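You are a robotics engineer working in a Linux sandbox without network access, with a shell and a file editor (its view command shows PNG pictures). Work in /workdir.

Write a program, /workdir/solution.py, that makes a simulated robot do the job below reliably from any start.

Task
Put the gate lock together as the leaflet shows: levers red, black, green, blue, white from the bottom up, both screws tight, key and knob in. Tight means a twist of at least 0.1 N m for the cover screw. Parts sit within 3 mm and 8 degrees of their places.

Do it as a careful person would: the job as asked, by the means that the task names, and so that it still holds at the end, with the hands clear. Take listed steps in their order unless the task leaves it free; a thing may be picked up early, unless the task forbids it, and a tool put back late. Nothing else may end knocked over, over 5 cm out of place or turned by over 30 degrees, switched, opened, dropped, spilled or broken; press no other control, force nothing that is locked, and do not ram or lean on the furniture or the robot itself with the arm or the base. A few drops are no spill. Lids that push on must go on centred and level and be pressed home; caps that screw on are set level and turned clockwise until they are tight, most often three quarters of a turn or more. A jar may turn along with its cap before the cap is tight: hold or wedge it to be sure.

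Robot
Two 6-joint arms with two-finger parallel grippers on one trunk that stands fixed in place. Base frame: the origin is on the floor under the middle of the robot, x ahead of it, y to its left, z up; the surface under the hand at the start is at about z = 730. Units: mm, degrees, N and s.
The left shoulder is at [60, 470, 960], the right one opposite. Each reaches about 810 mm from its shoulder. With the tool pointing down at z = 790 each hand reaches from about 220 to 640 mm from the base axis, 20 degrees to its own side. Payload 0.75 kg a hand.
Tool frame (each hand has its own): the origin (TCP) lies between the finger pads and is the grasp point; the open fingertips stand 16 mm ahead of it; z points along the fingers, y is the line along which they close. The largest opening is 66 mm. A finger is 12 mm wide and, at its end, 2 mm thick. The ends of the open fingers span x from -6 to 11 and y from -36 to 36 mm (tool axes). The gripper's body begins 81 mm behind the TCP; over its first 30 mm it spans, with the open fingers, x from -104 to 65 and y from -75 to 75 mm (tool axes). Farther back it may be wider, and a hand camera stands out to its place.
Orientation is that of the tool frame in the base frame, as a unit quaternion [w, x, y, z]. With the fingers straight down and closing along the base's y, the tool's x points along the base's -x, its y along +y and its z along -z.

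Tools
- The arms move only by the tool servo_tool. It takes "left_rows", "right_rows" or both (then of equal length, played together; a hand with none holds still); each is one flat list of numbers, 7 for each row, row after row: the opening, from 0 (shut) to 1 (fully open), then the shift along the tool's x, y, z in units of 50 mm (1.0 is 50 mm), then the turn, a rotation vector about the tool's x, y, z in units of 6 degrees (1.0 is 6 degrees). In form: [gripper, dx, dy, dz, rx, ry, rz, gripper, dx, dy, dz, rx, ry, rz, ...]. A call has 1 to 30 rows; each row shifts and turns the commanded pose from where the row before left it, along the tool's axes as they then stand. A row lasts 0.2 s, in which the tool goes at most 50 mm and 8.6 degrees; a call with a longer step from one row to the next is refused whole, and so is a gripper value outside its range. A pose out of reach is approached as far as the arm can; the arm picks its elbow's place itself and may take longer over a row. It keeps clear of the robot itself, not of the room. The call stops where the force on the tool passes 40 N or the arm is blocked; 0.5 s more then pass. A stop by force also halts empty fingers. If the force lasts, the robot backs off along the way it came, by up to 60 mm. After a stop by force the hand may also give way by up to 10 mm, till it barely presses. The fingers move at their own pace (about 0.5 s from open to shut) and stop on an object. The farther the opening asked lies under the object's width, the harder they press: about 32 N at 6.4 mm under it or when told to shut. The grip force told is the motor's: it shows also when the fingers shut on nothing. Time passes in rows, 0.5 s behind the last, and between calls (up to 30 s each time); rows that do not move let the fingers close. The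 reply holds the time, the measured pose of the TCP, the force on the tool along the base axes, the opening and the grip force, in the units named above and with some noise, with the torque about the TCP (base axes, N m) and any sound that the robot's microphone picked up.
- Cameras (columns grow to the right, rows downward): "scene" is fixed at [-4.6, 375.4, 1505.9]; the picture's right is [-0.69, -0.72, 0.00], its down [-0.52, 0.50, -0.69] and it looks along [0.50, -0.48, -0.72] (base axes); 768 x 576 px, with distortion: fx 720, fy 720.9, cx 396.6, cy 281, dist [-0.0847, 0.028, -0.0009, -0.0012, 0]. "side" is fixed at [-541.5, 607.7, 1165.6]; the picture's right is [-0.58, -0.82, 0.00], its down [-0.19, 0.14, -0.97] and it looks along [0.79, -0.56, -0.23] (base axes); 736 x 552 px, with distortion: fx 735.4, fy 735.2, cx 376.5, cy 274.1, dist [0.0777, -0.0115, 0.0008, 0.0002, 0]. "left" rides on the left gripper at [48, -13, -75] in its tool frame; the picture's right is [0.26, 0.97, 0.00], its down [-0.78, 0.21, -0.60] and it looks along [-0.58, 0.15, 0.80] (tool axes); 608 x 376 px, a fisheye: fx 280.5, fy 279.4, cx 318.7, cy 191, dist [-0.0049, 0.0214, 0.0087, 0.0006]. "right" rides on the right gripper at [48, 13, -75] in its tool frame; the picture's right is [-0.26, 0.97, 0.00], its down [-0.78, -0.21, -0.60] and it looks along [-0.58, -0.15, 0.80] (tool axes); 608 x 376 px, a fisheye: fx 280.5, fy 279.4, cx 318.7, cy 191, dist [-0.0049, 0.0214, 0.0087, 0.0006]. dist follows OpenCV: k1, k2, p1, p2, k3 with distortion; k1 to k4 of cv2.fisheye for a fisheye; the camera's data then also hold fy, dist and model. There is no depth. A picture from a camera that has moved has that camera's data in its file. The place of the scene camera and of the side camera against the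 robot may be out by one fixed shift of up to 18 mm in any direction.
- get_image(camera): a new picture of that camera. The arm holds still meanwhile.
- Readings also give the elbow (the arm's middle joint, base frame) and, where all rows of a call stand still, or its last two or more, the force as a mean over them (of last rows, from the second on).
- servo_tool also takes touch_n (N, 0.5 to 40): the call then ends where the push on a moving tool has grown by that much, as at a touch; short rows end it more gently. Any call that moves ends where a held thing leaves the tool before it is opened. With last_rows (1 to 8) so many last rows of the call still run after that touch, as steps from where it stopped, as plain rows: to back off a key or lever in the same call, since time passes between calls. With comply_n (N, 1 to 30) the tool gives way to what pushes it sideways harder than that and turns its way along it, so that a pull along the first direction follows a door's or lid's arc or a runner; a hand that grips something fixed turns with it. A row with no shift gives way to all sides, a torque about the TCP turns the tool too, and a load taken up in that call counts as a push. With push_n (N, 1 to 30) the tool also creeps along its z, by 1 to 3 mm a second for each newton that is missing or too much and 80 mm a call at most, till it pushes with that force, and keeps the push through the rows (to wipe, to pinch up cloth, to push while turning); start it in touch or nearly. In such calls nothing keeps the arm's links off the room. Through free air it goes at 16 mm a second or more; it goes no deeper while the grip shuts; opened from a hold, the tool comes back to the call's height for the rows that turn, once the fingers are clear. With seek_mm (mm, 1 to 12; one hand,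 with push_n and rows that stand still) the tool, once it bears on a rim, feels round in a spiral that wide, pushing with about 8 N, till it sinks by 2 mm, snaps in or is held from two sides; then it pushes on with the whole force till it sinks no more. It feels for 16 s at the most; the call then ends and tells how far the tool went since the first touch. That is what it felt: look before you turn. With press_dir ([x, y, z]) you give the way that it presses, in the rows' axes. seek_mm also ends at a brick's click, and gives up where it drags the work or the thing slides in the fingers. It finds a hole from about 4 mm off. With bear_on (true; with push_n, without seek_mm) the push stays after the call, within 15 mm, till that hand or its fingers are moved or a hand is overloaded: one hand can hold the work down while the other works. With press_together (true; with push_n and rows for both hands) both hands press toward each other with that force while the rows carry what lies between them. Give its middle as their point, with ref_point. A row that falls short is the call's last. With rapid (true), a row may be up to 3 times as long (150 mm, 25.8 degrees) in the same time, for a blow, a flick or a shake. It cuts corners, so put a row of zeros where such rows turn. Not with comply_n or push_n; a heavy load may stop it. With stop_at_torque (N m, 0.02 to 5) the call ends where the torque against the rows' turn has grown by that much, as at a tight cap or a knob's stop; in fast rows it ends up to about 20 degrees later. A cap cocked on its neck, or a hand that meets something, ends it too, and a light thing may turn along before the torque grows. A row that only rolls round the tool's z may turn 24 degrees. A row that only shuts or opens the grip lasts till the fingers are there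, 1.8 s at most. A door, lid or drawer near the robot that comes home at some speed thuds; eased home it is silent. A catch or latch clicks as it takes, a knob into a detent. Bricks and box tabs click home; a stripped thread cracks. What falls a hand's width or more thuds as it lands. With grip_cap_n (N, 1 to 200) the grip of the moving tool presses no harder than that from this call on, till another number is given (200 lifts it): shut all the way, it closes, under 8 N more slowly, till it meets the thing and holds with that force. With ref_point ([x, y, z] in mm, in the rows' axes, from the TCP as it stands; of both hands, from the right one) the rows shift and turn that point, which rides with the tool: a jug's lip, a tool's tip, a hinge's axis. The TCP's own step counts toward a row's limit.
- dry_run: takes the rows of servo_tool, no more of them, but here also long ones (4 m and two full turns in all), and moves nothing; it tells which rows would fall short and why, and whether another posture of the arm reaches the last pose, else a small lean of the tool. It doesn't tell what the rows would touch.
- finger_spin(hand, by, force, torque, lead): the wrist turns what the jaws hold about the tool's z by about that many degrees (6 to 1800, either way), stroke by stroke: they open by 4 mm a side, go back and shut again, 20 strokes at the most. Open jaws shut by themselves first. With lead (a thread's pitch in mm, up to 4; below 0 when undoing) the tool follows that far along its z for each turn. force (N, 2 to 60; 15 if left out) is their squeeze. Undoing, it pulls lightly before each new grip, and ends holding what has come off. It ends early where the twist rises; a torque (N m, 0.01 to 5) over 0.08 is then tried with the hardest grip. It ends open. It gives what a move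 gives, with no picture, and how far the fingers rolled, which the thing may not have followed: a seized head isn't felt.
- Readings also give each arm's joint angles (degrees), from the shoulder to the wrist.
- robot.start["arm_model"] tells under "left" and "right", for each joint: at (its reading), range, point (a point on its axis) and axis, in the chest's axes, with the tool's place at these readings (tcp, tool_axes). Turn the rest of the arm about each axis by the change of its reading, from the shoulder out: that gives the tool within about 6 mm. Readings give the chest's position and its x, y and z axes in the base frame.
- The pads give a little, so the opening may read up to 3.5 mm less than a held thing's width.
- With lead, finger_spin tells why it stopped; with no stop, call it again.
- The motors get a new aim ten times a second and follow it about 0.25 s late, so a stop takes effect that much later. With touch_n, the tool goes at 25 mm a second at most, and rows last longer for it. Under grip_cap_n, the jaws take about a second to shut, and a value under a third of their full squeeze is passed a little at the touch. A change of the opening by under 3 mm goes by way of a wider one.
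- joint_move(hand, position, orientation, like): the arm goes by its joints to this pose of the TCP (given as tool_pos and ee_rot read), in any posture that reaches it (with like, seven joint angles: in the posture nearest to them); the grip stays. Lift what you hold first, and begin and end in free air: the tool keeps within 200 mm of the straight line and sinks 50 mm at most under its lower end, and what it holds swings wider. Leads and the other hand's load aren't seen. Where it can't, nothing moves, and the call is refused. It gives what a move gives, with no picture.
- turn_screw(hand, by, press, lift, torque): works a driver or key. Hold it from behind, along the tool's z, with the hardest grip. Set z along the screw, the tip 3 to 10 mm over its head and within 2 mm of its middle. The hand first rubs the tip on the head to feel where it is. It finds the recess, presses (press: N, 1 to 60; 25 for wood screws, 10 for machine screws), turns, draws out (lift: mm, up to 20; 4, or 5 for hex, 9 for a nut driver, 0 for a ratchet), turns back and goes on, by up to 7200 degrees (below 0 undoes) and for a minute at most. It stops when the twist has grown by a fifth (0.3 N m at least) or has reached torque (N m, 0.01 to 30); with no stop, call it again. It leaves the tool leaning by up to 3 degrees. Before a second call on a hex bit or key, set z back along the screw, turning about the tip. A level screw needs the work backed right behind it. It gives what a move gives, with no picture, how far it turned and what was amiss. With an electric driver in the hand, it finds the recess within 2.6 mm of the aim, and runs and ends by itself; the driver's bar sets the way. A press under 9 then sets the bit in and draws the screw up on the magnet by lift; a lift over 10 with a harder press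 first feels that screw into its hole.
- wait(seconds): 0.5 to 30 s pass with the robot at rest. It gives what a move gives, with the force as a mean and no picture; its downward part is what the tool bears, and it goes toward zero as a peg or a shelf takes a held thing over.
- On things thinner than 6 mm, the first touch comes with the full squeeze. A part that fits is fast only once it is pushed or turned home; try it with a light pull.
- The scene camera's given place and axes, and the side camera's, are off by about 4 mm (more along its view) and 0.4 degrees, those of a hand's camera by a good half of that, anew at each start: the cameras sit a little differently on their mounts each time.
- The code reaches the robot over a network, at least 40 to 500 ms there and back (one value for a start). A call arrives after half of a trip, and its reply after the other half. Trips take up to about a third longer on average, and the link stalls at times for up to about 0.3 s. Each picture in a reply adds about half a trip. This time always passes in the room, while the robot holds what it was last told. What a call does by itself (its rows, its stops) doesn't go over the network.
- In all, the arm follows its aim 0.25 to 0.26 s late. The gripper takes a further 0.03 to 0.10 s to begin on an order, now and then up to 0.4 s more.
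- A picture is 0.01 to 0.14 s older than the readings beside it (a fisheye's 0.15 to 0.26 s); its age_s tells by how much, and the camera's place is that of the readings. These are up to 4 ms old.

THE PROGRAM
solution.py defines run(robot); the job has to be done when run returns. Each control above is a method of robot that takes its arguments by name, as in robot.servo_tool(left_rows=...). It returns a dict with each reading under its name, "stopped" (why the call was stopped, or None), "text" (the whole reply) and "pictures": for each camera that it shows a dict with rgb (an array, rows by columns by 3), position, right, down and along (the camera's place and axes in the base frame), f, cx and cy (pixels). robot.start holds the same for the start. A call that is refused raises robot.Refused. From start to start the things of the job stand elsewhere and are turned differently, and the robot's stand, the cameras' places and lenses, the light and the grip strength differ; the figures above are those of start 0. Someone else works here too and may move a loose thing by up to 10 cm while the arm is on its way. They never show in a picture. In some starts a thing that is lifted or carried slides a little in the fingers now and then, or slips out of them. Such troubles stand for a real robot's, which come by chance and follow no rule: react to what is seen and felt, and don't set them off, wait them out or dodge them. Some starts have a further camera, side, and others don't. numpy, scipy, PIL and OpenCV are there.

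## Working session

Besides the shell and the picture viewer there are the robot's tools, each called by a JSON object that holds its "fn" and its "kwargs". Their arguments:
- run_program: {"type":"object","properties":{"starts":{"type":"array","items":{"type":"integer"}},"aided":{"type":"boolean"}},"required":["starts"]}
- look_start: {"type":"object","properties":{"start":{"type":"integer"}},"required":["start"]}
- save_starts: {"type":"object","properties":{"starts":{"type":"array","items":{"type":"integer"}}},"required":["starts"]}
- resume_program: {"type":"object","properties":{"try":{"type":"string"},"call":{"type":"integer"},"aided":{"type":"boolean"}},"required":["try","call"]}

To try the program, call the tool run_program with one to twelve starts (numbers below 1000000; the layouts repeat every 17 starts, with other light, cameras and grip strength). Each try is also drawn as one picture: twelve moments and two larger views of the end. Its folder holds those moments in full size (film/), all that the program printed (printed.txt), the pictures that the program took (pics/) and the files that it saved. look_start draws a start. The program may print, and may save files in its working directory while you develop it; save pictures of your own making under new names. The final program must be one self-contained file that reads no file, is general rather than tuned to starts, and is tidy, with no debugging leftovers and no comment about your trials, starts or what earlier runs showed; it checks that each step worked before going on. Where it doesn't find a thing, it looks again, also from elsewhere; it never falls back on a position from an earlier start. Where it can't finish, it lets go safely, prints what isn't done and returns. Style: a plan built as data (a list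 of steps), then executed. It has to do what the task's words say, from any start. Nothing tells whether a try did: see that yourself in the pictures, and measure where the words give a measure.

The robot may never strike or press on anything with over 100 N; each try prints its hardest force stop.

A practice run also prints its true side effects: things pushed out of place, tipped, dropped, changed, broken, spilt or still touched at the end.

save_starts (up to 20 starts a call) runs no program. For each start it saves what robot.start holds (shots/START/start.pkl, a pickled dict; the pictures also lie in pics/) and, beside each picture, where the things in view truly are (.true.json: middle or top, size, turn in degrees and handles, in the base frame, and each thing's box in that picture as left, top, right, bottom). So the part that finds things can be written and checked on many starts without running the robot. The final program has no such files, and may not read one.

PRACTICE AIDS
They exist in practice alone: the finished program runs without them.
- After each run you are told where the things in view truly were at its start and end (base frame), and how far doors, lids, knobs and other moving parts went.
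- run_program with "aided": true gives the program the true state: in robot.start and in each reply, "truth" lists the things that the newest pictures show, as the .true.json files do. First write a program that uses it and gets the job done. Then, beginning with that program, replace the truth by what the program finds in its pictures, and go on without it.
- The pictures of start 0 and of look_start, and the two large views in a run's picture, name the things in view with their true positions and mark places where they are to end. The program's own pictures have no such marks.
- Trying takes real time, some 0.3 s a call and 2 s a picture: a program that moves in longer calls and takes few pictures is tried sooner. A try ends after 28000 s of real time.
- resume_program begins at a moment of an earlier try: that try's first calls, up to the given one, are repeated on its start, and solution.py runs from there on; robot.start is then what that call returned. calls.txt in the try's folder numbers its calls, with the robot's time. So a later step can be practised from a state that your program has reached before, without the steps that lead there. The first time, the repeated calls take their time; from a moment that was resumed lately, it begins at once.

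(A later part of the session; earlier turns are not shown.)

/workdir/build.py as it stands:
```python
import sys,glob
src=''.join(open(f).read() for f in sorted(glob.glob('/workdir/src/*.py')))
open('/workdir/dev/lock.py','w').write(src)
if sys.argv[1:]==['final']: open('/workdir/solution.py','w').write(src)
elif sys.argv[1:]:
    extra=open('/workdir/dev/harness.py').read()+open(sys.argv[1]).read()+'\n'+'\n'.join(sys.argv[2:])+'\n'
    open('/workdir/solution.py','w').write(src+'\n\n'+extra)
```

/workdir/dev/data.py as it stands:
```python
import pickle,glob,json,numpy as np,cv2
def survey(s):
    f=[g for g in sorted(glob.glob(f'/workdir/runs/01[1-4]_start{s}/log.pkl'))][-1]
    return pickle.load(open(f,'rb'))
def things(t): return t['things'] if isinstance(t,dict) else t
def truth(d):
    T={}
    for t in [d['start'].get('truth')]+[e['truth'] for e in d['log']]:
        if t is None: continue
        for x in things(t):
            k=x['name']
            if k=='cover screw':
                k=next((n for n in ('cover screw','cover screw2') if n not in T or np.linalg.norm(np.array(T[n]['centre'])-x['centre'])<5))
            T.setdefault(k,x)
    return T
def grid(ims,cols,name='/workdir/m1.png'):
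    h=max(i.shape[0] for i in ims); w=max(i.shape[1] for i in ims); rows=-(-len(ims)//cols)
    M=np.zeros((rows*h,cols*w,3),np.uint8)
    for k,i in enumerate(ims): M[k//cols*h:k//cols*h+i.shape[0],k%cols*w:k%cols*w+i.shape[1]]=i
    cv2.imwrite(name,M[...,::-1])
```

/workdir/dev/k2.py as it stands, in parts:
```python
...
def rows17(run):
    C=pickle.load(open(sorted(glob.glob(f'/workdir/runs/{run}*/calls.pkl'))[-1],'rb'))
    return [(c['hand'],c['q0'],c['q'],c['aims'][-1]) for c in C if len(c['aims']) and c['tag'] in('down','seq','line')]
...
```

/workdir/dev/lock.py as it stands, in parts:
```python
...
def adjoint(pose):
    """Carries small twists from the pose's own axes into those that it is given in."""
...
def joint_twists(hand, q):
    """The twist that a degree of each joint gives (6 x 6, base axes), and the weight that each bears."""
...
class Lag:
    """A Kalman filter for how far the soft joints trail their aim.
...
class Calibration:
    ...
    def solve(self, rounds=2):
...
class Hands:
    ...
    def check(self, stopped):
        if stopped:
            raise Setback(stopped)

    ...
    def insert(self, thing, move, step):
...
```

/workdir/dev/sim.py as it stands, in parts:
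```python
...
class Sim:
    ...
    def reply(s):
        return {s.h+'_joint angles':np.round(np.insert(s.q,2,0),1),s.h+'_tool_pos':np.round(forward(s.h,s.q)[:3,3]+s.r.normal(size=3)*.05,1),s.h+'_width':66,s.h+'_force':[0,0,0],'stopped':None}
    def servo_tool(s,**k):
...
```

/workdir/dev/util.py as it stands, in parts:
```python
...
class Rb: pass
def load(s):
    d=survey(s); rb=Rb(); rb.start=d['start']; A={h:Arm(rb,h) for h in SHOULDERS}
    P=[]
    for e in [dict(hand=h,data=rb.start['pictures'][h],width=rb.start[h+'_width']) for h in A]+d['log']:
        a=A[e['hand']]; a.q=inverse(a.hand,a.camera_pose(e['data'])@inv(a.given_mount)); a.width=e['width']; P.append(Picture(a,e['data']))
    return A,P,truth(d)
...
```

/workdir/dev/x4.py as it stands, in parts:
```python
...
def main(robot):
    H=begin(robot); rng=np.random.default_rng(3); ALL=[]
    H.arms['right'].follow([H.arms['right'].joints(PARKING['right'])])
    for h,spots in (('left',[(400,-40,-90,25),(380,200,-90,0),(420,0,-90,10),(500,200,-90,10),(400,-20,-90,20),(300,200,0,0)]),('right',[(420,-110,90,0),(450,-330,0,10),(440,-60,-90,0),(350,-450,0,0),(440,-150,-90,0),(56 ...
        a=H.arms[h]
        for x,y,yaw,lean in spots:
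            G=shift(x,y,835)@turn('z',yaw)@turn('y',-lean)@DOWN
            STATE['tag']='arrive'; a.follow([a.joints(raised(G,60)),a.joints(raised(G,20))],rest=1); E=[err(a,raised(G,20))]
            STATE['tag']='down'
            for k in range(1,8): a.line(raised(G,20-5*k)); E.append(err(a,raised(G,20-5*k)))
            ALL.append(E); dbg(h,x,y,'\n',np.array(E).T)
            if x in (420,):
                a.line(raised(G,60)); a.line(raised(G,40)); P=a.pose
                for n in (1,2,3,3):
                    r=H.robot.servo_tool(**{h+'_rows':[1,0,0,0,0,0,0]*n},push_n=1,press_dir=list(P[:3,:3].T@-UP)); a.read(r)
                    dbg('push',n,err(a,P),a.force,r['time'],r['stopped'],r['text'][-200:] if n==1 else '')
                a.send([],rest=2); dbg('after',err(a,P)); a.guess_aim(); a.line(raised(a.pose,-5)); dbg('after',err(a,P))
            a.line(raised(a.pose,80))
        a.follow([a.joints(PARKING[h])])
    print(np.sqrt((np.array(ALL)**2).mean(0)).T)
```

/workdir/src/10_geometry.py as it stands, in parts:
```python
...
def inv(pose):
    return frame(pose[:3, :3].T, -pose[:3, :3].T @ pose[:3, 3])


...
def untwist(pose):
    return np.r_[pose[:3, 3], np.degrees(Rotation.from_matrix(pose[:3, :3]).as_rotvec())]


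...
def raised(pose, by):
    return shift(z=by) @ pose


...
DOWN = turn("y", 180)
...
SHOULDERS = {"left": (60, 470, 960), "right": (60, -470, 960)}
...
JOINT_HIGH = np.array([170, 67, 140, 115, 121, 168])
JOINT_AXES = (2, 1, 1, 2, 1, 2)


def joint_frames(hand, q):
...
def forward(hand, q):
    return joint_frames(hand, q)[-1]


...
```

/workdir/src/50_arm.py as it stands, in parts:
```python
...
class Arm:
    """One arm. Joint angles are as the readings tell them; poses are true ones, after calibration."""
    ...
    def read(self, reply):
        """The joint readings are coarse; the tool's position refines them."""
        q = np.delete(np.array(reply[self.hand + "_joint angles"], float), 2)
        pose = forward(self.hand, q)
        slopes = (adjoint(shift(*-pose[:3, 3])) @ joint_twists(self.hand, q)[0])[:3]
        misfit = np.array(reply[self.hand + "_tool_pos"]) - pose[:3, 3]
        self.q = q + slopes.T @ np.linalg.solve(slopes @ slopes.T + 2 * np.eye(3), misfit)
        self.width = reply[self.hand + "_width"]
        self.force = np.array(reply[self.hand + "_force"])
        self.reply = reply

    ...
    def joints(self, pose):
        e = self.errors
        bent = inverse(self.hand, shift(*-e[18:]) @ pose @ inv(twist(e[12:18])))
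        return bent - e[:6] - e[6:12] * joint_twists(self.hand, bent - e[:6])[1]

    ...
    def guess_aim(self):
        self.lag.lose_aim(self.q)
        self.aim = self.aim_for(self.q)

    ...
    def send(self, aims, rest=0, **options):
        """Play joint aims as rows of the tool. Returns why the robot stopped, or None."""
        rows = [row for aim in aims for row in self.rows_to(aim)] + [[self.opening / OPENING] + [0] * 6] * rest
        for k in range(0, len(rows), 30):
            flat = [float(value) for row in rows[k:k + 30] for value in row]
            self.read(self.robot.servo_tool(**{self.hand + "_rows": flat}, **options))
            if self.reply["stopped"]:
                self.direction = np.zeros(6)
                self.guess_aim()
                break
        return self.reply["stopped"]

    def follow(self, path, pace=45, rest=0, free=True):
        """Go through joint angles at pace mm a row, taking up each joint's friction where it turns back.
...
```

{"fn": "run_program", "kwargs": {"starts": [1], "aided": true}}

```text
start 1: the program ran to its end; ended at 240 s after 172 calls; force stops 0; side effects: none; picture: runs/019_start1/film.png
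truly, at the start (base frame, mm): lock case middle [408.0, -64.0, 748.0], turned -86.0 degrees; dead bolt middle [362.0, -250.0, 742.0], turned 89.0 degrees; brass ward ring middle [570.0, 152.0, 734.0], turned 164.0 degrees; red-marked lock lever middle [447.0, 190.0, 746.0], turned -90.0 degrees; black-marked lock lever middle [293.0, 190.0, 746.0], turned -90.0 degrees; green-marked lock lever middle [500.0, 190.0, 746.0], turned -90.0 degrees; blue-marked lock lever middle [345.0, 190.0, 746.0], turned -90.0 degrees; white-marked lock lever middle [394.0, 190.0, 746.0], turned -90.0 degrees; bevelled latch middle [275.0, -320.0, 742.0], turned 64.0 degrees; brass follower middle [427.0, 281.0, 743.0], turned 91.0 degrees; lock cover plate middle [516.0, -306.0, 751.0], turned -88.0 degrees; gate key middle [527.0, -33.0, 779.0], turned -92.0 degrees; brass door knob middle [556.0, -80.0, 767.0], turned 178.0 degrees; cover screw middle [269.0, 35.0, 742.0], turned -116.0 degrees; cover screw middle [254.0, 125.0, 742.0], turned -74.0 degrees; cross screwdriver middle [250.0, -108.0, 745.0], turned -95.0 degrees
truly, at the end (base frame, mm): lock case middle [408.0, -64.0, 748.0], turned -86.0 degrees; dead bolt middle [362.0, -250.0, 742.0], turned 89.0 degrees; brass ward ring middle [570.0, 152.0, 734.0], turned 164.0 degrees; red-marked lock lever middle [447.0, 190.0, 746.0], turned -90.0 degrees; black-marked lock lever middle [293.0, 190.0, 746.0], turned -90.0 degrees; green-marked lock lever middle [500.0, 190.0, 746.0], turned -90.0 degrees; blue-marked lock lever middle [345.0, 190.0, 746.0], turned -90.0 degrees; white-marked lock lever middle [394.0, 190.0, 746.0], turned -90.0 degrees; bevelled latch middle [275.0, -320.0, 742.0], turned 64.0 degrees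; brass follower middle [427.0, 281.0, 743.0], turned 91.0 degrees; lock cover plate middle [516.0, -306.0, 751.0], turned -88.0 degrees; gate key middle [527.0, -33.0, 779.0], turned -92.0 degrees; brass door knob middle [556.0, -80.0, 767.0], turned 178.0 degrees; cover screw middle [269.0, 35.0, 742.0], turned -116.0 degrees; cover screw middle [254.0, 125.0, 742.0], turned -74.0 degrees
[[187.55 217.94 222.85 244.93 231.23 248.47 226.84 227.57]
 [188.07 172.24 186.03 132.88 172.55 108.37 124.   142.32]
 [220.53 242.43 233.42 249.29 219.28 286.94 297.46 213.53]]
cpu 3
```

```bash
cd /workdir; head -60 runs/019_start1/dbg.txt | cut -c1-300; cd dev; python3 - <<'EOF'
from util import *
C=pickle.load(open('/workdir/runs/019_start1/calls.pkl','rb'))
for c in C[:6]: print(c['call'],c['q'],c['aims'][-1]-c['q'],'\n   ',c['lagstate'],c['direction'])
st=pickle.load(open('/workdir/runs/019_start1/start.pkl','rb')); print(st['left_joint angles'],st['left_tool_pos'],st['right_joint angles'])
EOF
```

```text
left 400 -40 
 [[-327.01 -333.03 -337.98 -340.98 -341.54 -346.71 -347.65 -352.21]
 [ 258.87  254.4   249.57  246.15  240.77  234.93  234.18  228.03]
 [ 258.83  273.73  291.91  307.38  311.2   327.65  334.47  349.  ]]
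left 380 200 
 [[ -95.83  -95.91  -98.59 -101.96 -105.8  -107.42 -111.2  -112.61]
 [ 150.03  149.75  147.99  145.71  143.27  142.46  140.44  140.04]
 [ 315.33  318.53  330.84  340.41  354.17  364.12  375.33  385.26]]
left 420 0 
 [[-258.73 -353.73 -333.43 -449.9  -361.21 -573.38 -539.63 -348.98]
 [ 330.68  276.96  356.35  254.74  463.6     9.19  162.96  -96.89]
 [ 291.06  404.56  328.35  438.73  242.82  456.02  570.04  215.12]]
  !! servo_tool 37 stopped in row 18 (left hand): the arm was blocked; the commanded pose is now the measured one ['left hand out of reach, approached as far as the arm can: row 17 (row 17: joint 4, 5 at its end (1 is at the shoulder); short by 5.0 mm and 1.0 degrees)', "left joints allow a turn abo
push 1 [ 2.72 -0.64 -3.93] [-3.  -1.5 -2.3] 66.7 None 57.9, -469.7, 1265.2]
left joints allow a turn about the tool's z of: [250.0, -100.0]
chest position: [0.3, -0.0, 960.1]
chest axes: [[1.0, 0.0, 0.0], [0.0, 1.0, 0.0], [0.0, 0.0, 1.0]]
stops so far: 1
push 2 [ 5.19 -1.52 -7.6 ] [-2.2 -1.3 -3.5] 67.8 None 
push 3 [ 6.02 -2.68 -6.07] [-1.  -0.4 -2.3] 69.1 None 
push 3 [ 5.95 -2.76 -5.99] [-1.1 -0.3 -2.8] 70.3 None 
after [ 5.94 -3.11 -5.99]
after [ 6.03 -3.01 -5.79]
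left 500 200 
 [[-263.68 -298.36 -302.04 -293.9  -270.04 -265.6  -275.16 -272.45]
 [ 266.43  228.22  204.3   164.24  161.45  160.49  155.93  156.11]
 [ 452.88  430.55  393.23  360.82  357.23  369.37  353.62  356.48]]
left 400 -20 
 [[-409.49 -485.48 -509.46 -524.89 -498.46 -450.48 -341.1  -331.07]
 [ 262.75  252.4   224.09  194.99  192.72  193.26  227.86  229.62]
 [ 306.51  364.75  442.48  444.69  406.43  354.17  312.87  320.02]]
left 300 200 
 [[  42.59    3.65  100.25 -170.1   248.8   -82.73  -31.67 -423.23]
 [ 292.43  276.32  334.91   12.76  -25.57   47.46   84.54  291.5 ]
 [ 182.67  216.3    29.99  122.21   54.45 -527.48 -511.02  -33.94]]
right 420 -110 
 [[ 0.16 -0.4   0.44 -0.47 -0.83  1.44 -0.77 -0.54]
 [ 1.71 -2.26  0.14  1.47  0.14 -0.57  1.06 -0.01]
 [-0.72  0.99  0.79 -0.22  0.28  2.28 -0.51 -0.01]]
push 1 [-0.46  0.07 -2.01] [ 0.3 -0.4  1.1] 177.3 None 7.9, -313.6, 1171.0]
right joints allow a turn about the tool's z of: [220.0, -130.0]
chest position: [0.3, -0.0, 960.1]
chest axes: [[1.0, 0.0, 0.0], [0.0, 1.0, 0.0], [0.0, 0.0, 1.0]]
stops so far: 1
push 2 [-0.04  0.07 -2.43] [0.  1.1 1.6] 178.4 None 
push 3 [ 0.17  0.14 -4.11] [0.6 0.1 1.6] 179.7 None 
push 3 [ 0.03  0.14 -5.81] [0.7 0.4 1.5] 181.0 None 
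after [-0.17  0.07 -6.72]
after [  0.61   0.   -10.61]
right 450 -330 
 [[-1.6  -1.37  0.44  0.57  0.01  0.13  0.62  0.03]
 [-1.01  0.28  0.6   0.66  0.45  1.44  1.38 -0.  ]
 [-1.93 -1.52 -0.42 -0.32 -0.05 -0.31  0.87 -0.23]]
right 440 -60 
 [[-0.83 -0.25 -0.43  0.24 -0.46  0.25  1.58 -0.2 ]
 [ 3.    0.44  0.24  0.06 -0.05  0.2   0.23 -0.76]
 [-1.32 -1.41 -0.63  1.79  1.38  0.87  2.49  0.48]]
right 350 -450 
 [[-0.46  0.55  0.48 -0.06  0.37 -0.66 -0.34 -0.17]
 [-0.97 -0.93 -0.44  0.2   0.45  0.14  0.22  0.2 ]
1 [ -7.17 -11.35 127.43   0.12  63.65  -7.2 ] [ 0.65 -0.34  0.11 -0.26 -0.89  0.74] 
    [ 1.    1.    1.    1.    1.    1.   -0.   -1.25 -0.85 -1.   -1.   -0.    0.    0.    0.    0.    0.    0.    0.    0.    0.    0.    0.    0.  ] [-1. -1.  1. -1. -1. -1.]
2 [ -5.88  41.42  30.84 -37.57 152.9    2.5 ] [-45.68   4.2   30.13  18.45 -98.82  44.82] 
    [ 1.    1.    1.    1.    1.    1.   -0.   -1.25 -0.85 -1.   -1.   -0.    0.    0.    0.    0.    0.    0.    0.    0.    0.    0.    0.    0.  ] [-1.  1.  1. -1. -1.  1.]
3 [ -7.    41.29  28.9  -35.23 156.27   6.8 ] [ -45.28    5.47   31.83   15.72 -102.99   41.05] 
    [  1.2    1.19   1.     0.99   1.     1.     0.    -1.01  -0.85  -1.    -1.     0.    -0.3    0.13   0.     0.05   0.     0.   -15.58   2.67   0.23   0.09   0.66  -0.39] [-1.  1. -1.  1. -1.  1.]
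4 [ -7.37  39.63  28.34 -34.15 157.25   8.8 ] [ -45.5     8.15   33.69   13.51 -104.85   39.59] 
    [  1.32   1.35   0.9    0.98   1.     1.     0.    -0.82  -0.75  -1.    -1.     0.    -0.49   0.29   0.15  -0.08   0.     0.01 -35.07   2.95   1.69   0.07   1.54  -0.64] [-1.  1. -1.  1. -1.  1.]
5 [ -7.58  38.2   27.59 -33.18 157.38  10.3 ] [ -45.64   10.44   35.22   11.93 -105.73   38.52] 
    [  1.4    1.41   0.86   0.96   1.     1.01   0.    -0.76  -0.72  -1.01  -1.    -0.    -0.63   0.53   0.28  -0.15   0.     0.03 -43.77   4.21   1.79   0.12   1.93  -0.79] [-1.  1. -1.  1. -1.  1.]
6 [ -7.56  34.83  33.76 -31.15 154.01  12.4 ] [ -45.89   14.64   29.67    9.47 -103.06   36.83] 
    [  1.46   1.44   0.84   0.94   1.     1.01   0.    -0.76  -0.71  -1.01  -1.     0.    -0.74   0.84   0.43  -0.23   0.     0.06 -48.78   5.91   1.33   0.2    2.15  -0.88] [-1.  1. -1.  1. -1.  1.]
[40.0, 5.3, 0.0, 92.2, 0.0, 83.4, 39.9] [352.3, 224.9, 1014.9] [54.4, 28.0, 0.0, 61.7, 0.1, 91.3, 54.1]
```

```bash
cd /workdir; python3 - <<'EOF'
p='/workdir/src/50_arm.py'; s=open(p).read()
s=s.replace('''        q = np.delete(np.array(reply[self.hand + "_joint angles"], float), 2)
''','''        q = np.delete(reply[self.hand + "_joint angles"], 2) * JOINT_SIGNS[self.hand]
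''')
s=s.replace('''            if self.reply["stopped"]:
                self.direction = np.zeros(6)
                self.guess_aim()
                break
        return self.reply["stopped"]
''','''            if self.reply["stopped"]:
                self.direction = np.zeros(6)
                self.guess_aim()
                return self.reply["stopped"]
        return "the arm didn't follow" if np.abs(self.aim - self.q).max() > 12 else None
''')
open(p,'w').write(s)
p='/workdir/src/10_geometry.py'; s=open(p).read()
s=s.replace('JOINT_AXES = (2, 1, 1, 2, 1, 2)\n','JOINT_AXES = (2, 1, 1, 2, 1, 2)\nJOINT_SIGNS = {"left": (-1, 1, 1, -1, 1, -1), "right": (1, 1, 1, 1, 1, 1)}\n')
open(p,'w').write(s)
p='/workdir/dev/sim.py'; s=open(p).read()
s=s.replace("np.insert(s.q,2,0)","np.insert(s.q*JOINT_SIGNS[s.h],2,0)")
open(p,'w').write(s)
p='/workdir/dev/x4.py'; s=open(p).read()
s=s.replace("a.follow([a.joints(raised(G,60)),a.joints(raised(G,20))],rest=1)","H.check(a.follow([a.joints(raised(G,60)),a.joints(raised(G,20))],rest=1))").replace("push_n=1,","push_n=3,")
open(p,'w').write(s)
EOF
python3 build.py dev/x4.py; cd dev; python3 - <<'EOF'
from util import *
for s in (1,5):
  d=survey(s); st=d['start']
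  rb=Rb(); rb.start=st
  for h in SHOULDERS:
    a=Arm(rb,h); print(h,a.q,forward(h,a.q)[:3,3]-st[h+'_tool_pos'], untwist(inv(DOWN)@forward(h,a.q))[3:],st[h+'_ee_rot'], untwist(inv(DOWN)@forward(h,a.aim))[3:])
EOF
```

```text
left [-39.99   5.21  92.19   0.01  83.44 -39.9 ] [ 0.02 -0.02 -0.02] [-0.55  0.64  0.09] [-0.005, 0.001, 1.0, 0.005] [-0.   -0.01  0.09]
right [54.43 27.96 61.72  0.11 91.34 54.1 ] [ 0.02  0.01 -0.01] [ 0.76  0.69 -0.33] [-0.005, -0.003, 1.0, -0.007] [-0.14  0.04 -0.33]
left [-35.59  13.13  87.15  -0.09  80.7  -35.4 ] [-0.01 -0.   -0.02] [-0.49  0.85  0.17] [-0.007, 0.001, 1.0, 0.004] [0.05 0.09 0.17]
right [44.21 21.22 77.64 -0.1  82.08 44.  ] [ 0.03  0.03 -0.02] [ 0.72  0.61 -0.22] [-0.004, -0.002, 1.0, -0.006] [ 0.   -0.13 -0.22]
```

{"fn": "run_program", "kwargs": {"starts": [1], "aided": true}}

```text
start 1: the program ran to its end; ended at 153 s after 127 calls; force stops 0; side effects: none; picture: runs/020_start1/film.png
truly, at the start (base frame, mm): lock case middle [408.0, -64.0, 748.0], turned -86.0 degrees; dead bolt middle [362.0, -250.0, 742.0], turned 89.0 degrees; brass ward ring middle [570.0, 152.0, 734.0], turned 164.0 degrees; red-marked lock lever middle [447.0, 190.0, 746.0], turned -90.0 degrees; black-marked lock lever middle [293.0, 190.0, 746.0], turned -90.0 degrees; green-marked lock lever middle [500.0, 190.0, 746.0], turned -90.0 degrees; blue-marked lock lever middle [345.0, 190.0, 746.0], turned -90.0 degrees; white-marked lock lever middle [394.0, 190.0, 746.0], turned -90.0 degrees; bevelled latch middle [275.0, -320.0, 742.0], turned 64.0 degrees; brass follower middle [427.0, 281.0, 743.0], turned 91.0 degrees; lock cover plate middle [516.0, -306.0, 751.0], turned -88.0 degrees; gate key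 middle [527.0, -33.0, 779.0], turned -92.0 degrees; brass door knob middle [556.0, -80.0, 767.0], turned 178.0 degrees; cover screw middle [269.0, 35.0, 742.0], turned -116.0 degrees; cover screw middle [254.0, 125.0, 742.0], turned -74.0 degrees; cross screwdriver middle [250.0, -108.0, 745.0], turned -95.0 degrees
truly, at the end (base frame, mm): lock case middle [408.0, -64.0, 748.0], turned -86.0 degrees; dead bolt middle [362.0, -250.0, 742.0], turned 89.0 degrees; brass ward ring middle [570.0, 152.0, 734.0], turned 164.0 degrees; red-marked lock lever middle [447.0, 190.0, 746.0], turned -90.0 degrees; black-marked lock lever middle [293.0, 190.0, 746.0], turned -90.0 degrees; green-marked lock lever middle [500.0, 190.0, 746.0], turned -90.0 degrees; blue-marked lock lever middle [345.0, 190.0, 746.0], turned -90.0 degrees; white-marked lock lever middle [394.0, 190.0, 746.0], turned -90.0 degrees; bevelled latch middle [275.0, -320.0, 742.0], turned 64.0 degrees; brass follower middle [427.0, 281.0, 743.0], turned 91.0 degrees; lock cover plate middle [516.0, -306.0, 751.0], turned -88.0 degrees; gate key middle [527.0, -33.0, 779.0], turned -92.0 degrees; brass door knob middle [556.0, -80.0, 767.0], turned 178.0 degrees; cover screw middle [269.0, 35.0, 742.0], turned -116.0 degrees; cover screw middle [254.0, 125.0, 742.0], turned -74.0 degrees; lever rest middle [395.0, 190.0, 737.0], turned -90.0 degrees
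[[2.11 1.   0.65 1.06 0.46 0.37 0.82 0.51]
 [2.17 0.63 0.7  0.82 0.93 0.86 0.89 0.87]
 [1.85 0.96 1.05 1.42 0.97 0.95 0.64 0.7 ]]
cpu 2
```

```bash
cd /workdir; cat runs/020_start1/dbg.txt | cut -c1-100 | grep -v "^chest\|^stops\|joints allow"; cd dev; python3 - <<'EOF'
from util import *
C=pickle.load(open('/workdir/runs/020_start1/calls.pkl','rb'))
for c in C:
    if c['tag']=='arrive' or c['call']<22: print(c['call'],c['aims'][-1]-c['q'],c['direction'].astype(int),c['lagstate'][12:])
print(C[55]['lagstate'],C[-1]['lagstate'])
EOF
```

```text
left 400 -40 
 [[ 1.93  0.9  -0.39 -0.28  0.07 -0.37  1.96 -0.38]
 [-0.41  0.61  0.79  0.95  0.95  1.01  0.39 -0.44]
 [ 2.28  1.29  1.17 -0.53 -0.02 -0.62  0.59 -1.42]]
left 380 200 
 [[-0.77 -0.51  0.87  1.3   0.81 -0.27 -0.04 -0.6 ]
 [ 3.27 -0.59 -1.   -1.03 -0.93 -0.77 -0.86 -0.67]
 [-1.61  0.96  0.67  0.67  0.78  0.18  0.07 -0.92]]
left 420 0 
 [[-0.    0.6  -0.02 -0.21  0.78 -0.27  0.72 -0.71]
 [-0.37 -0.43  0.27 -0.18  0.31  0.46  0.1  -0.31]
 [ 1.18 -0.11  0.5   0.48 -1.42 -2.2   0.39  0.08]]
push 1 [-0.21 -0.1  -2.1 ] [ 0.1 -0.7  0.6] 36.9 None ]
right_elbow: [58.7, -469.1, 1265.7]
push 2 [-0.14  0.12 -6.1 ] [ 0.1 -0.7  1.8] 37.9 None 
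push 3 [ -0.25   0.18 -14.  ] [ 0.1 -0.3  1.1] 39.2 None 
push 3 [  0.1    0.17 -21.38] [-1.  -0.4  1. ] 40.5 None 
after [  0.04   0.37 -21.9 ]
after [ -0.17   0.13 -26.5 ]
left 500 200 
 [[-3.46  0.84  0.05 -0.32  0.29  0.39  0.55  0.67]
 [ 0.92  0.62 -0.57 -1.36 -1.   -0.94 -0.84 -0.65]
 [-4.01  1.37  0.97  1.89  1.89  0.38 -0.12  0.27]]
left 400 -20 
 [[-1.18 -2.11  0.77  1.29  0.81  0.83  0.9   0.08]
 [-2.36  0.03  0.48  0.72  0.78  0.64  0.73  0.71]
 [ 1.01 -1.92  0.27  1.38 -0.52  0.09 -0.11  0.96]]
left 300 200 
 [[ 0.24  0.38 -0.08 -0.03  0.37 -0.21  0.04  0.1 ]
 [ 0.07 -0.19 -0.15 -0.08  0.08  0.19 -0.3  -0.36]
 [ 0.17  0.39  0.85  0.98  0.77  0.36 -0.63  0.39]]
right 420 -110 
 [[ 2.98  1.94  0.37 -0.33  0.04  0.21  0.37  0.54]
 [ 3.53 -0.5  -0.64 -0.64 -0.71 -0.5  -0.64 -0.78]
 [-2.71  1.19  0.89 -0.52 -0.92  0.29 -0.32  0.47]]
push 1 [-0.34 -0.35 -1.91] [-0.3  1.3  1.2] 89.3 None right_elbow: [215.8, -313.1, 1172.1]
push 2 [ 0.26 -0.41 -5.79] [0.1 0.  1.6] 90.3 None 
push 3 [ -0.    -0.43 -11.9 ] [-0.4  0.7  1.7] 91.6 None 
push 3 [  0.26  -0.29 -16.68] [0.7 1.5 2.2] 92.9 None 
after [  0.06  -0.36 -16.99]
after [ -0.63  -0.5  -21.79]
right 450 -330 
 [[ 3.81  0.1  -0.62 -0.45 -0.25 -0.17  0.32 -0.1 ]
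 [-1.89  1.12  1.17  1.33  1.27  1.23  1.38  1.1 ]
 [ 0.48 -0.4   0.78  0.27  0.18  0.36  0.38  0.76]]
right 440 -60 
 [[ 1.84  0.03 -1.42  2.99 -0.08 -0.16  0.82  0.66]
 [ 1.56 -0.42 -0.66 -0.12 -1.35 -1.26 -1.02 -0.94]
 [-1.9  -0.93 -2.42  3.98 -0.52 -1.23  0.09  0.87]]
right 350 -450 
 [[-2.68 -0.54 -0.68 -0.38 -0.59 -0.39  0.    0.27]
 [ 3.01  1.02 -0.15 -0.08 -0.25 -0.55 -0.21 -0.51]
 [ 0.17 -0.1   0.67 -0.24  0.47  0.34 -0.31 -0.4 ]]
right 440 -150 
 [[ 0.56 -0.67 -0.68  0.08 -0.05 -0.2  -1.19 -0.83]
 [ 2.95 -0.2  -0.55 -0.7  -0.71 -0.58 -1.45 -1.64]
 [-1.03  0.09  1.36  0.77  1.67  1.87  1.89  0.29]]
right 560 -300 
 [[ 1.25 -0.88 -0.14 -0.65 -0.1  -0.41 -0.55 -0.42]
 [-1.7  -0.84 -1.   -1.03 -1.54 -1.32 -1.38 -1.32]
 [ 1.49  0.58 -0.01 -0.11  0.18 -0.22 -0.11 -0.12]]
1 [ 0.65 -0.34  0.11 -0.26 -0.89  0.74] [-1 -1  1 -1 -1 -1] [0. 0. 0. 0. 0. 0. 0. 0. 0. 0. 0. 0.]
2 [-0.05 -0.83  1.01 -0.62 -0.89  0.22] [-1  1  1 -1 -1  1] [0. 0. 0. 0. 0. 0. 0. 0. 0. 0. 0. 0.]
3 [ 0.25 -0.77  1.11 -0.67 -0.84  0.27] [ 1  1  1 -1 -1  1] [ 0.05 -0.01  0.04 -0.07 -0.03 -0.06 -4.62  3.62 -0.47  0.18  0.24  0.07]
4 [ 0.2  -0.51  0.74 -0.69 -0.69  0.27] [ 1  1  1 -1 -1  1] [ 0.05 -0.    0.06 -0.11 -0.06 -0.06 -6.37  4.75 -0.64  0.23  0.32  0.06]
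5 [ 0.18 -0.67  0.84 -0.71 -0.74  0.25] [ 1  1  1 -1 -1  1] [ 0.06  0.02  0.05 -0.13 -0.07 -0.06 -6.81  4.89 -0.78  0.24  0.35  0.07]
6 [-0.12 -0.54  0.58 -0.7  -0.36  0.33] [-1  1  1 -1 -1  1] [ 0.06  0.01  0.03 -0.15 -0.09 -0.05 -7.14  5.02 -0.82  0.25  0.37  0.07]
7 [-0.12 -0.49  0.39 -0.7  -0.21  0.32] [-1  1  1 -1 -1  1] [ 0.06  0.01  0.03 -0.16 -0.06 -0.04 -7.22  5.01 -0.82  0.25  0.38  0.07]
8 [-0.14 -0.8  -0.05 -0.38 -0.42  0.21] [-1  1 -1 -1 -1  1] [ 0.07 -0.01  0.02 -0.18 -0.04 -0.03 -7.13  4.84 -0.81  0.24  0.38  0.06]
9 [-0.06 -0.59  0.27 -0.34  0.01  0.3 ] [-1  1  1 -1 -1  1] [ 0.07 -0.03  0.06 -0.15 -0.01 -0.02 -7.84  5.72 -0.85  0.28  0.41  0.06]
10 [ 0.17 -2.64  0.09 -0.43 -0.17  0.7 ] [-1 -1 -1  1  1 -1] [ 0.07 -0.07  0.04 -0.13  0.03  0.   -7.53  5.57 -0.83  0.28  0.39  0.06]
11 [-0.1  -0.43  0.19 -0.06  0.02 -0.03] [ 1  1  1  1 -1  1] [ 0.1  -0.08  0.05 -0.08  0.01  0.09 -8.09  6.02 -1.04  0.3   0.43  0.07]
12 [-0.1  -0.38  0.4  -0.19 -0.48 -0.13] [-1  1  1 -1 -1 -1] [ 0.03 -0.17 -0.02 -0.24  0.04  0.17 -7.06  3.51 -0.12  0.19  0.37  0.12]
13 [-0.03 -0.51  0.65  0.16 -0.53 -0.15] [-1  1  1  1 -1 -1] [ 0.03 -0.12 -0.04 -0.17 -0.01  0.14 -7.55  4.28 -0.47  0.23  0.4   0.1 ]
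14 [-0.03 -0.6   0.82  0.16 -0.67 -0.14] [-1  1  1  1 -1 -1] [ 0.03 -0.13 -0.03 -0.17 -0.04  0.14 -7.47  4.18 -0.48  0.22  0.39  0.1 ]
15 [-0.04 -0.5   0.77  0.15 -0.58 -0.04] [-1  1  1  1 -1 -1] [ 0.03 -0.13  0.09 -0.17 -0.06  0.15 -7.33  3.91 -0.44  0.21  0.39  0.11]
16 [-0.06 -0.4   0.55  0.15 -0.44 -0.05] [-1  1  1  1 -1 -1] [ 0.03 -0.12  0.15 -0.17 -0.07  0.14 -7.32  3.85 -0.44  0.21  0.38  0.11]
17 [-0.05 -0.44  0.59  0.15 -0.46 -0.05] [-1  1  1  1 -1 -1] [ 0.03 -0.11  0.14 -0.17 -0.08  0.14 -7.32  3.86 -0.46  0.21  0.38  0.11]
18 [-0.08 -0.46  0.4   0.14 -0.23 -0.05] [-1  1  1  1 -1 -1] [ 0.03 -0.11  0.14 -0.17 -0.09  0.14 -7.31  3.85 -0.46  0.21  0.38  0.11]
19 [ 0.02 -2.02 -0.31 -0.16 -0.02 -0.07] [-1 -1 -1  1  1 -1] [ 0.03 -0.14  0.1  -0.17 -0.07  0.14 -7.25  3.82 -0.46  0.21  0.38  0.11]
20 [ 0.01 -0.61  0.49 -0.57 -0.44  0.14] [-1  1  1 -1 -1  1] [ 0.03 -0.18  0.05 -0.17 -0.12  0.14 -7.05  3.69 -0.39  0.2   0.37  0.11]
21 [ 0.23 -0.78  0.76 -0.52 -0.48 -0.03] [ 1  1  1 -1 -1  1] [ 0.05 -0.09  0.05 -0.19 -0.13  0.1  -6.6   3.16 -0.13  0.17  0.34  0.12]
37 [ 0.13 -0.16 -0.64 -0.59 -0.1   0.53] [ 1  1  1 -1 -1  1] [ 0.04  0.2   0.12 -0.09 -0.11  0.12 -0.03 -0.29 -0.76  0.    0.01  0.03]
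46 [ 0.07 -0.01 -0.16 -0.34 -0.83  0.  ] [-1  1  1 -1 -1  1] [ 0.01  0.25 -0.03 -0.21 -0.18  0.23  1.38 -1.33 -0.66 -0.09 -0.09 -0.07]
55 [ 0.11 -0.06 -0.06  0.12 -0.53 -0.09] [ 1  1  1  1 -1 -1] [ 0.08 -0.02  0.02 -0.23 -0.3   0.16  2.89 -2.45 -0.62 -0.14 -0.15 -0.  ]
65 [-0.07 -0.32  0.29 -0.07 -0.2  -0.02] [ 1  1  1 -1 -1 -1] [ 0.08  0.11 -0.01  0.   -0.06  0.02 -2.19 -2.14 -3.67 -0.18  0.14  0.14]
82 [ 0.09 -0.93  0.94  0.02 -0.48  0.28] [-1  1  1 -1 -1  1] [-0.05 -0.05  0.11  0.01 -0.06  0.06  0.69  0.69 -0.09  0.02 -0.02 -0.  ]
91 [-0.01 -1.71  1.69  0.14 -1.05  0.6 ] [ 1  1  1  1 -1  1] [-0.01 -0.09  0.6   0.03 -0.27 -0.02  1.9   5.1   0.57  0.21 -0.1  -0.11]
100 [-0.7  -0.28  0.8   0.42 -0.88 -0.54] [-1  1  1  1 -1 -1] [-0.06 -0.3   0.88 -0.02 -0.24  0.21  1.7   4.85  0.54  0.23 -0.1  -0.08]
109 [-0.47 -1.26  0.87  0.24 -0.24 -0.11] [ 1  1  1  1 -1  1] [-0.16 -0.34  0.67 -0.17 -0.09  0.31  0.56  2.93 -0.25  0.17 -0.05  0.  ]
118 [-0.26 -1.03  1.08 -0.04 -0.81  0.03] [-1  1  1 -1 -1  1] [-0.28 -0.19  0.39 -0.3  -0.03  0.14  1.06  3.64 -0.24  0.2  -0.07 -0.04]
[ 0.47  0.99  0.75  1.02  0.96  0.88  0.   -1.17 -0.69 -1.   -1.    0.    0.08  0.18  0.04 -0.2  -0.24  0.16  2.65 -2.27 -0.81 -0.13 -0.13  0.01] [ 0.38  0.98  0.9   0.73  0.99  0.93  0.   -1.46 -0.61 -1.   -1.    0.   -0.23  0.    0.55 -0.1  -0.09  0.17  1.64  4.24 -0.14  0.23 -0.1  -0.03]
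```

```bash
cd /workdir/dev; export OMP_NUM_THREADS=1; cat > k4.py <<'EOF'
from util import *
from scipy.optimize import minimize
import sys
def prep(run):
    C=pickle.load(open(glob.glob(f'/workdir/runs/{run}*/calls.pkl')[0],'rb')); out={h:[] for h in SHOULDERS}; last={}
    for c in C:
        h=c['hand']; reset=h not in last or np.abs(last[h]-c['aim0']).max()>1e-6
        aim=c['aims'][-1] if len(c['aims']) else c['aim0']; last[h]=aim
        if not len(c['aims']) and not reset: continue
        A=np.r_[[c['aim0']],c['aims'].reshape(-1,6)]
        P=[forward(h,a) for a in A]; steps=[untwist(inv(a)@b) for a,b in zip(P,P[1:])]
        dq=c['q']-c['q0']; d=c.get('direction',np.sign(dq))
        if len(A)>4: 
            d=np.sign(A[-1]-A[-2]); mv=(np.abs(A[-1]-A[-2])>0.25)&((np.sign(A[-2]-A[-3])==d)|(np.abs(A[-1]-A[-2])>1.8))
        else: d=np.sign(dq); mv=np.abs(dq)>0.15
        tw,ld=joint_twists(h,c['q'])
        out[h].append(dict(reset=reset,adj=[adjoint(p) for p in P[1:]],steps=steps,d=d,mv=mv,tw=tw,ld=ld,lag=aim-c['q'],dq=np.abs(dq).max(),ad=adjoint(forward(h,c['q'])),call=c['call'],Ji=np.linalg.solve(tw.T@tw+1e-3*np.eye(6),tw.T)))
    return list(out.values())
D=sum([prep(r) for r in sys.argv[1:]],[])
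def nll(p,show=False):
    jp,jr,wp,wr,pp,pr,dr0,dr1,meas,ar=np.exp(p); tot=0; n=0
    for seq in D:
        x=np.r_[np.ones(6),-Lag.SAG,np.zeros(12)]; P=np.diag(np.r_[np.full(6,.25),np.full(6,.2),np.full(6,.1),np.zeros(6)]**2)
        for e in seq:
            if e['reset']:
                s=e['tw']*(.3,.4,.4,.3,.3,.3); x[18:]=0; P[18:]=0; P[:,18:]=0; P[18:,18:]=s@s.T
            for A,st in zip(e['adj'],e['steps']):
                s=A*np.repeat([np.hypot(wp,pp*np.linalg.norm(st[:3])),np.hypot(wr*(np.abs(st[3:]).max()>1e-4),pr*np.linalg.norm(st[3:]))],3); P[18:,18:]+=s@s.T
            P[12:18,12:18]+=np.eye(6)*(dr0**2+dr1**2*min(1,e['dq']/30))
            H=np.c_[np.diag(e['d']*(Lag.FRICTION+.6*abs(e['ld']))),np.diag(e['ld']),np.eye(6),e['Ji']][e['mv']]
            if not len(H): continue
            rot=np.abs(e['steps'][-1][3:]).max()>1e-4 if e['steps'] else 0
            j=H[:,18:]@e['ad']*np.repeat([jp,jr*rot],3); S=H@P@H.T+j@j.T+meas**2*np.eye(len(H)); r=e['lag'][e['mv']]-H@x
            m=r@np.linalg.solve(S,r); tot+=.5*np.linalg.slogdet(S)[1]+(6+len(r))/2*np.log1p(m/6); n+=1
            K=P@H.T@np.linalg.inv(S); x+=K@r; P-=K@H@P
            if show and m>15: print(e['call'],round(m),r,e['mv'].astype(int))
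        if show: print(x)
    return tot
p0=np.log([.4,.15,.1,.03,.005,.005,.02,.1,.04,1])
r=minimize(nll,p0,method='Powell',options=dict(maxiter=3,xtol=.1,ftol=1e-3)); print(r.fun,nll(p0)); print(dict(zip('jp,jr,wp,wr,pp,pr,dr0,dr1,meas'.split(','),np.exp(r.x).round(4)))); nll(r.x,True)
EOF
time python3 k4.py 020 017
```

```text
-839.3101020216661 -773.9063155750587
{'jp': np.float64(0.4854), 'jr': np.float64(0.0818), 'wp': np.float64(0.2703), 'wr': np.float64(0.039), 'pp': np.float64(0.0113), 'pr': np.float64(0.0), 'dr0': np.float64(0.0108), 'dr1': np.float64(0.0), 'meas': np.float64(0.0187)}
37 19 [ 0.04 -0.96 -0.27  0.59  0.34] [0 1 1 1 1 1]
54 16 [-0.86  1.33 -0.4  -0.48  0.3 ] [0 1 1 1 1 1]
63 18 [ 0.25 -0.52  1.06 -0.84  0.15] [1 1 1 0 1 1]
[ 0.88  0.96  0.7   0.96  0.67  0.73  0.   -1.01 -0.81 -1.01 -0.99  0.    0.01 -0.02  0.02 -0.13  0.03 -0.02  3.45 -6.79 -3.97 -0.47 -0.23  0.05]
108 18 [-0.77  0.68 -0.11  0.63] [0 1 1 0 1 1]
[ 0.87  0.97  0.88  0.44  0.86  0.68  0.   -1.19 -0.64 -1.   -1.   -0.    0.01  0.03  0.03 -0.03  0.08  0.01  2.1   6.89  0.55  0.43 -0.22 -0.16]
20 40 [ 0.92 -1.61  0.95] [0 1 1 0 1 0]
56 19 [0.58 0.13] [0 0 0 0 1 1]
78 17 [ 0.11 -0.47] [0 0 0 0 1 1]
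91 18 [-0.34 -0.48  0.72  0.23 -0.13 -0.61] [1 1 1 1 1 1]
[ 0.93  0.87  0.74  0.62  0.54  0.58  0.   -1.22 -0.75 -1.   -1.   -0.   -0.01  0.01  0.04  0.05  0.11 -0.06  1.64 -1.92  0.28 -0.13 -0.14 -0.16]
168 42 [0.15 0.38 0.05] [0 0 1 1 1 0]
[ 1.05  0.99  0.88 -0.25  0.88  0.74  0.   -1.41 -0.77 -1.   -1.01 -0.    0.    0.05  0.04  0.18  0.08  0.06  1.3  -0.48  1.16  0.09 -0.01  0.28]
real	0m7.594s
user	0m7.500s
sys	0m0.068s
```

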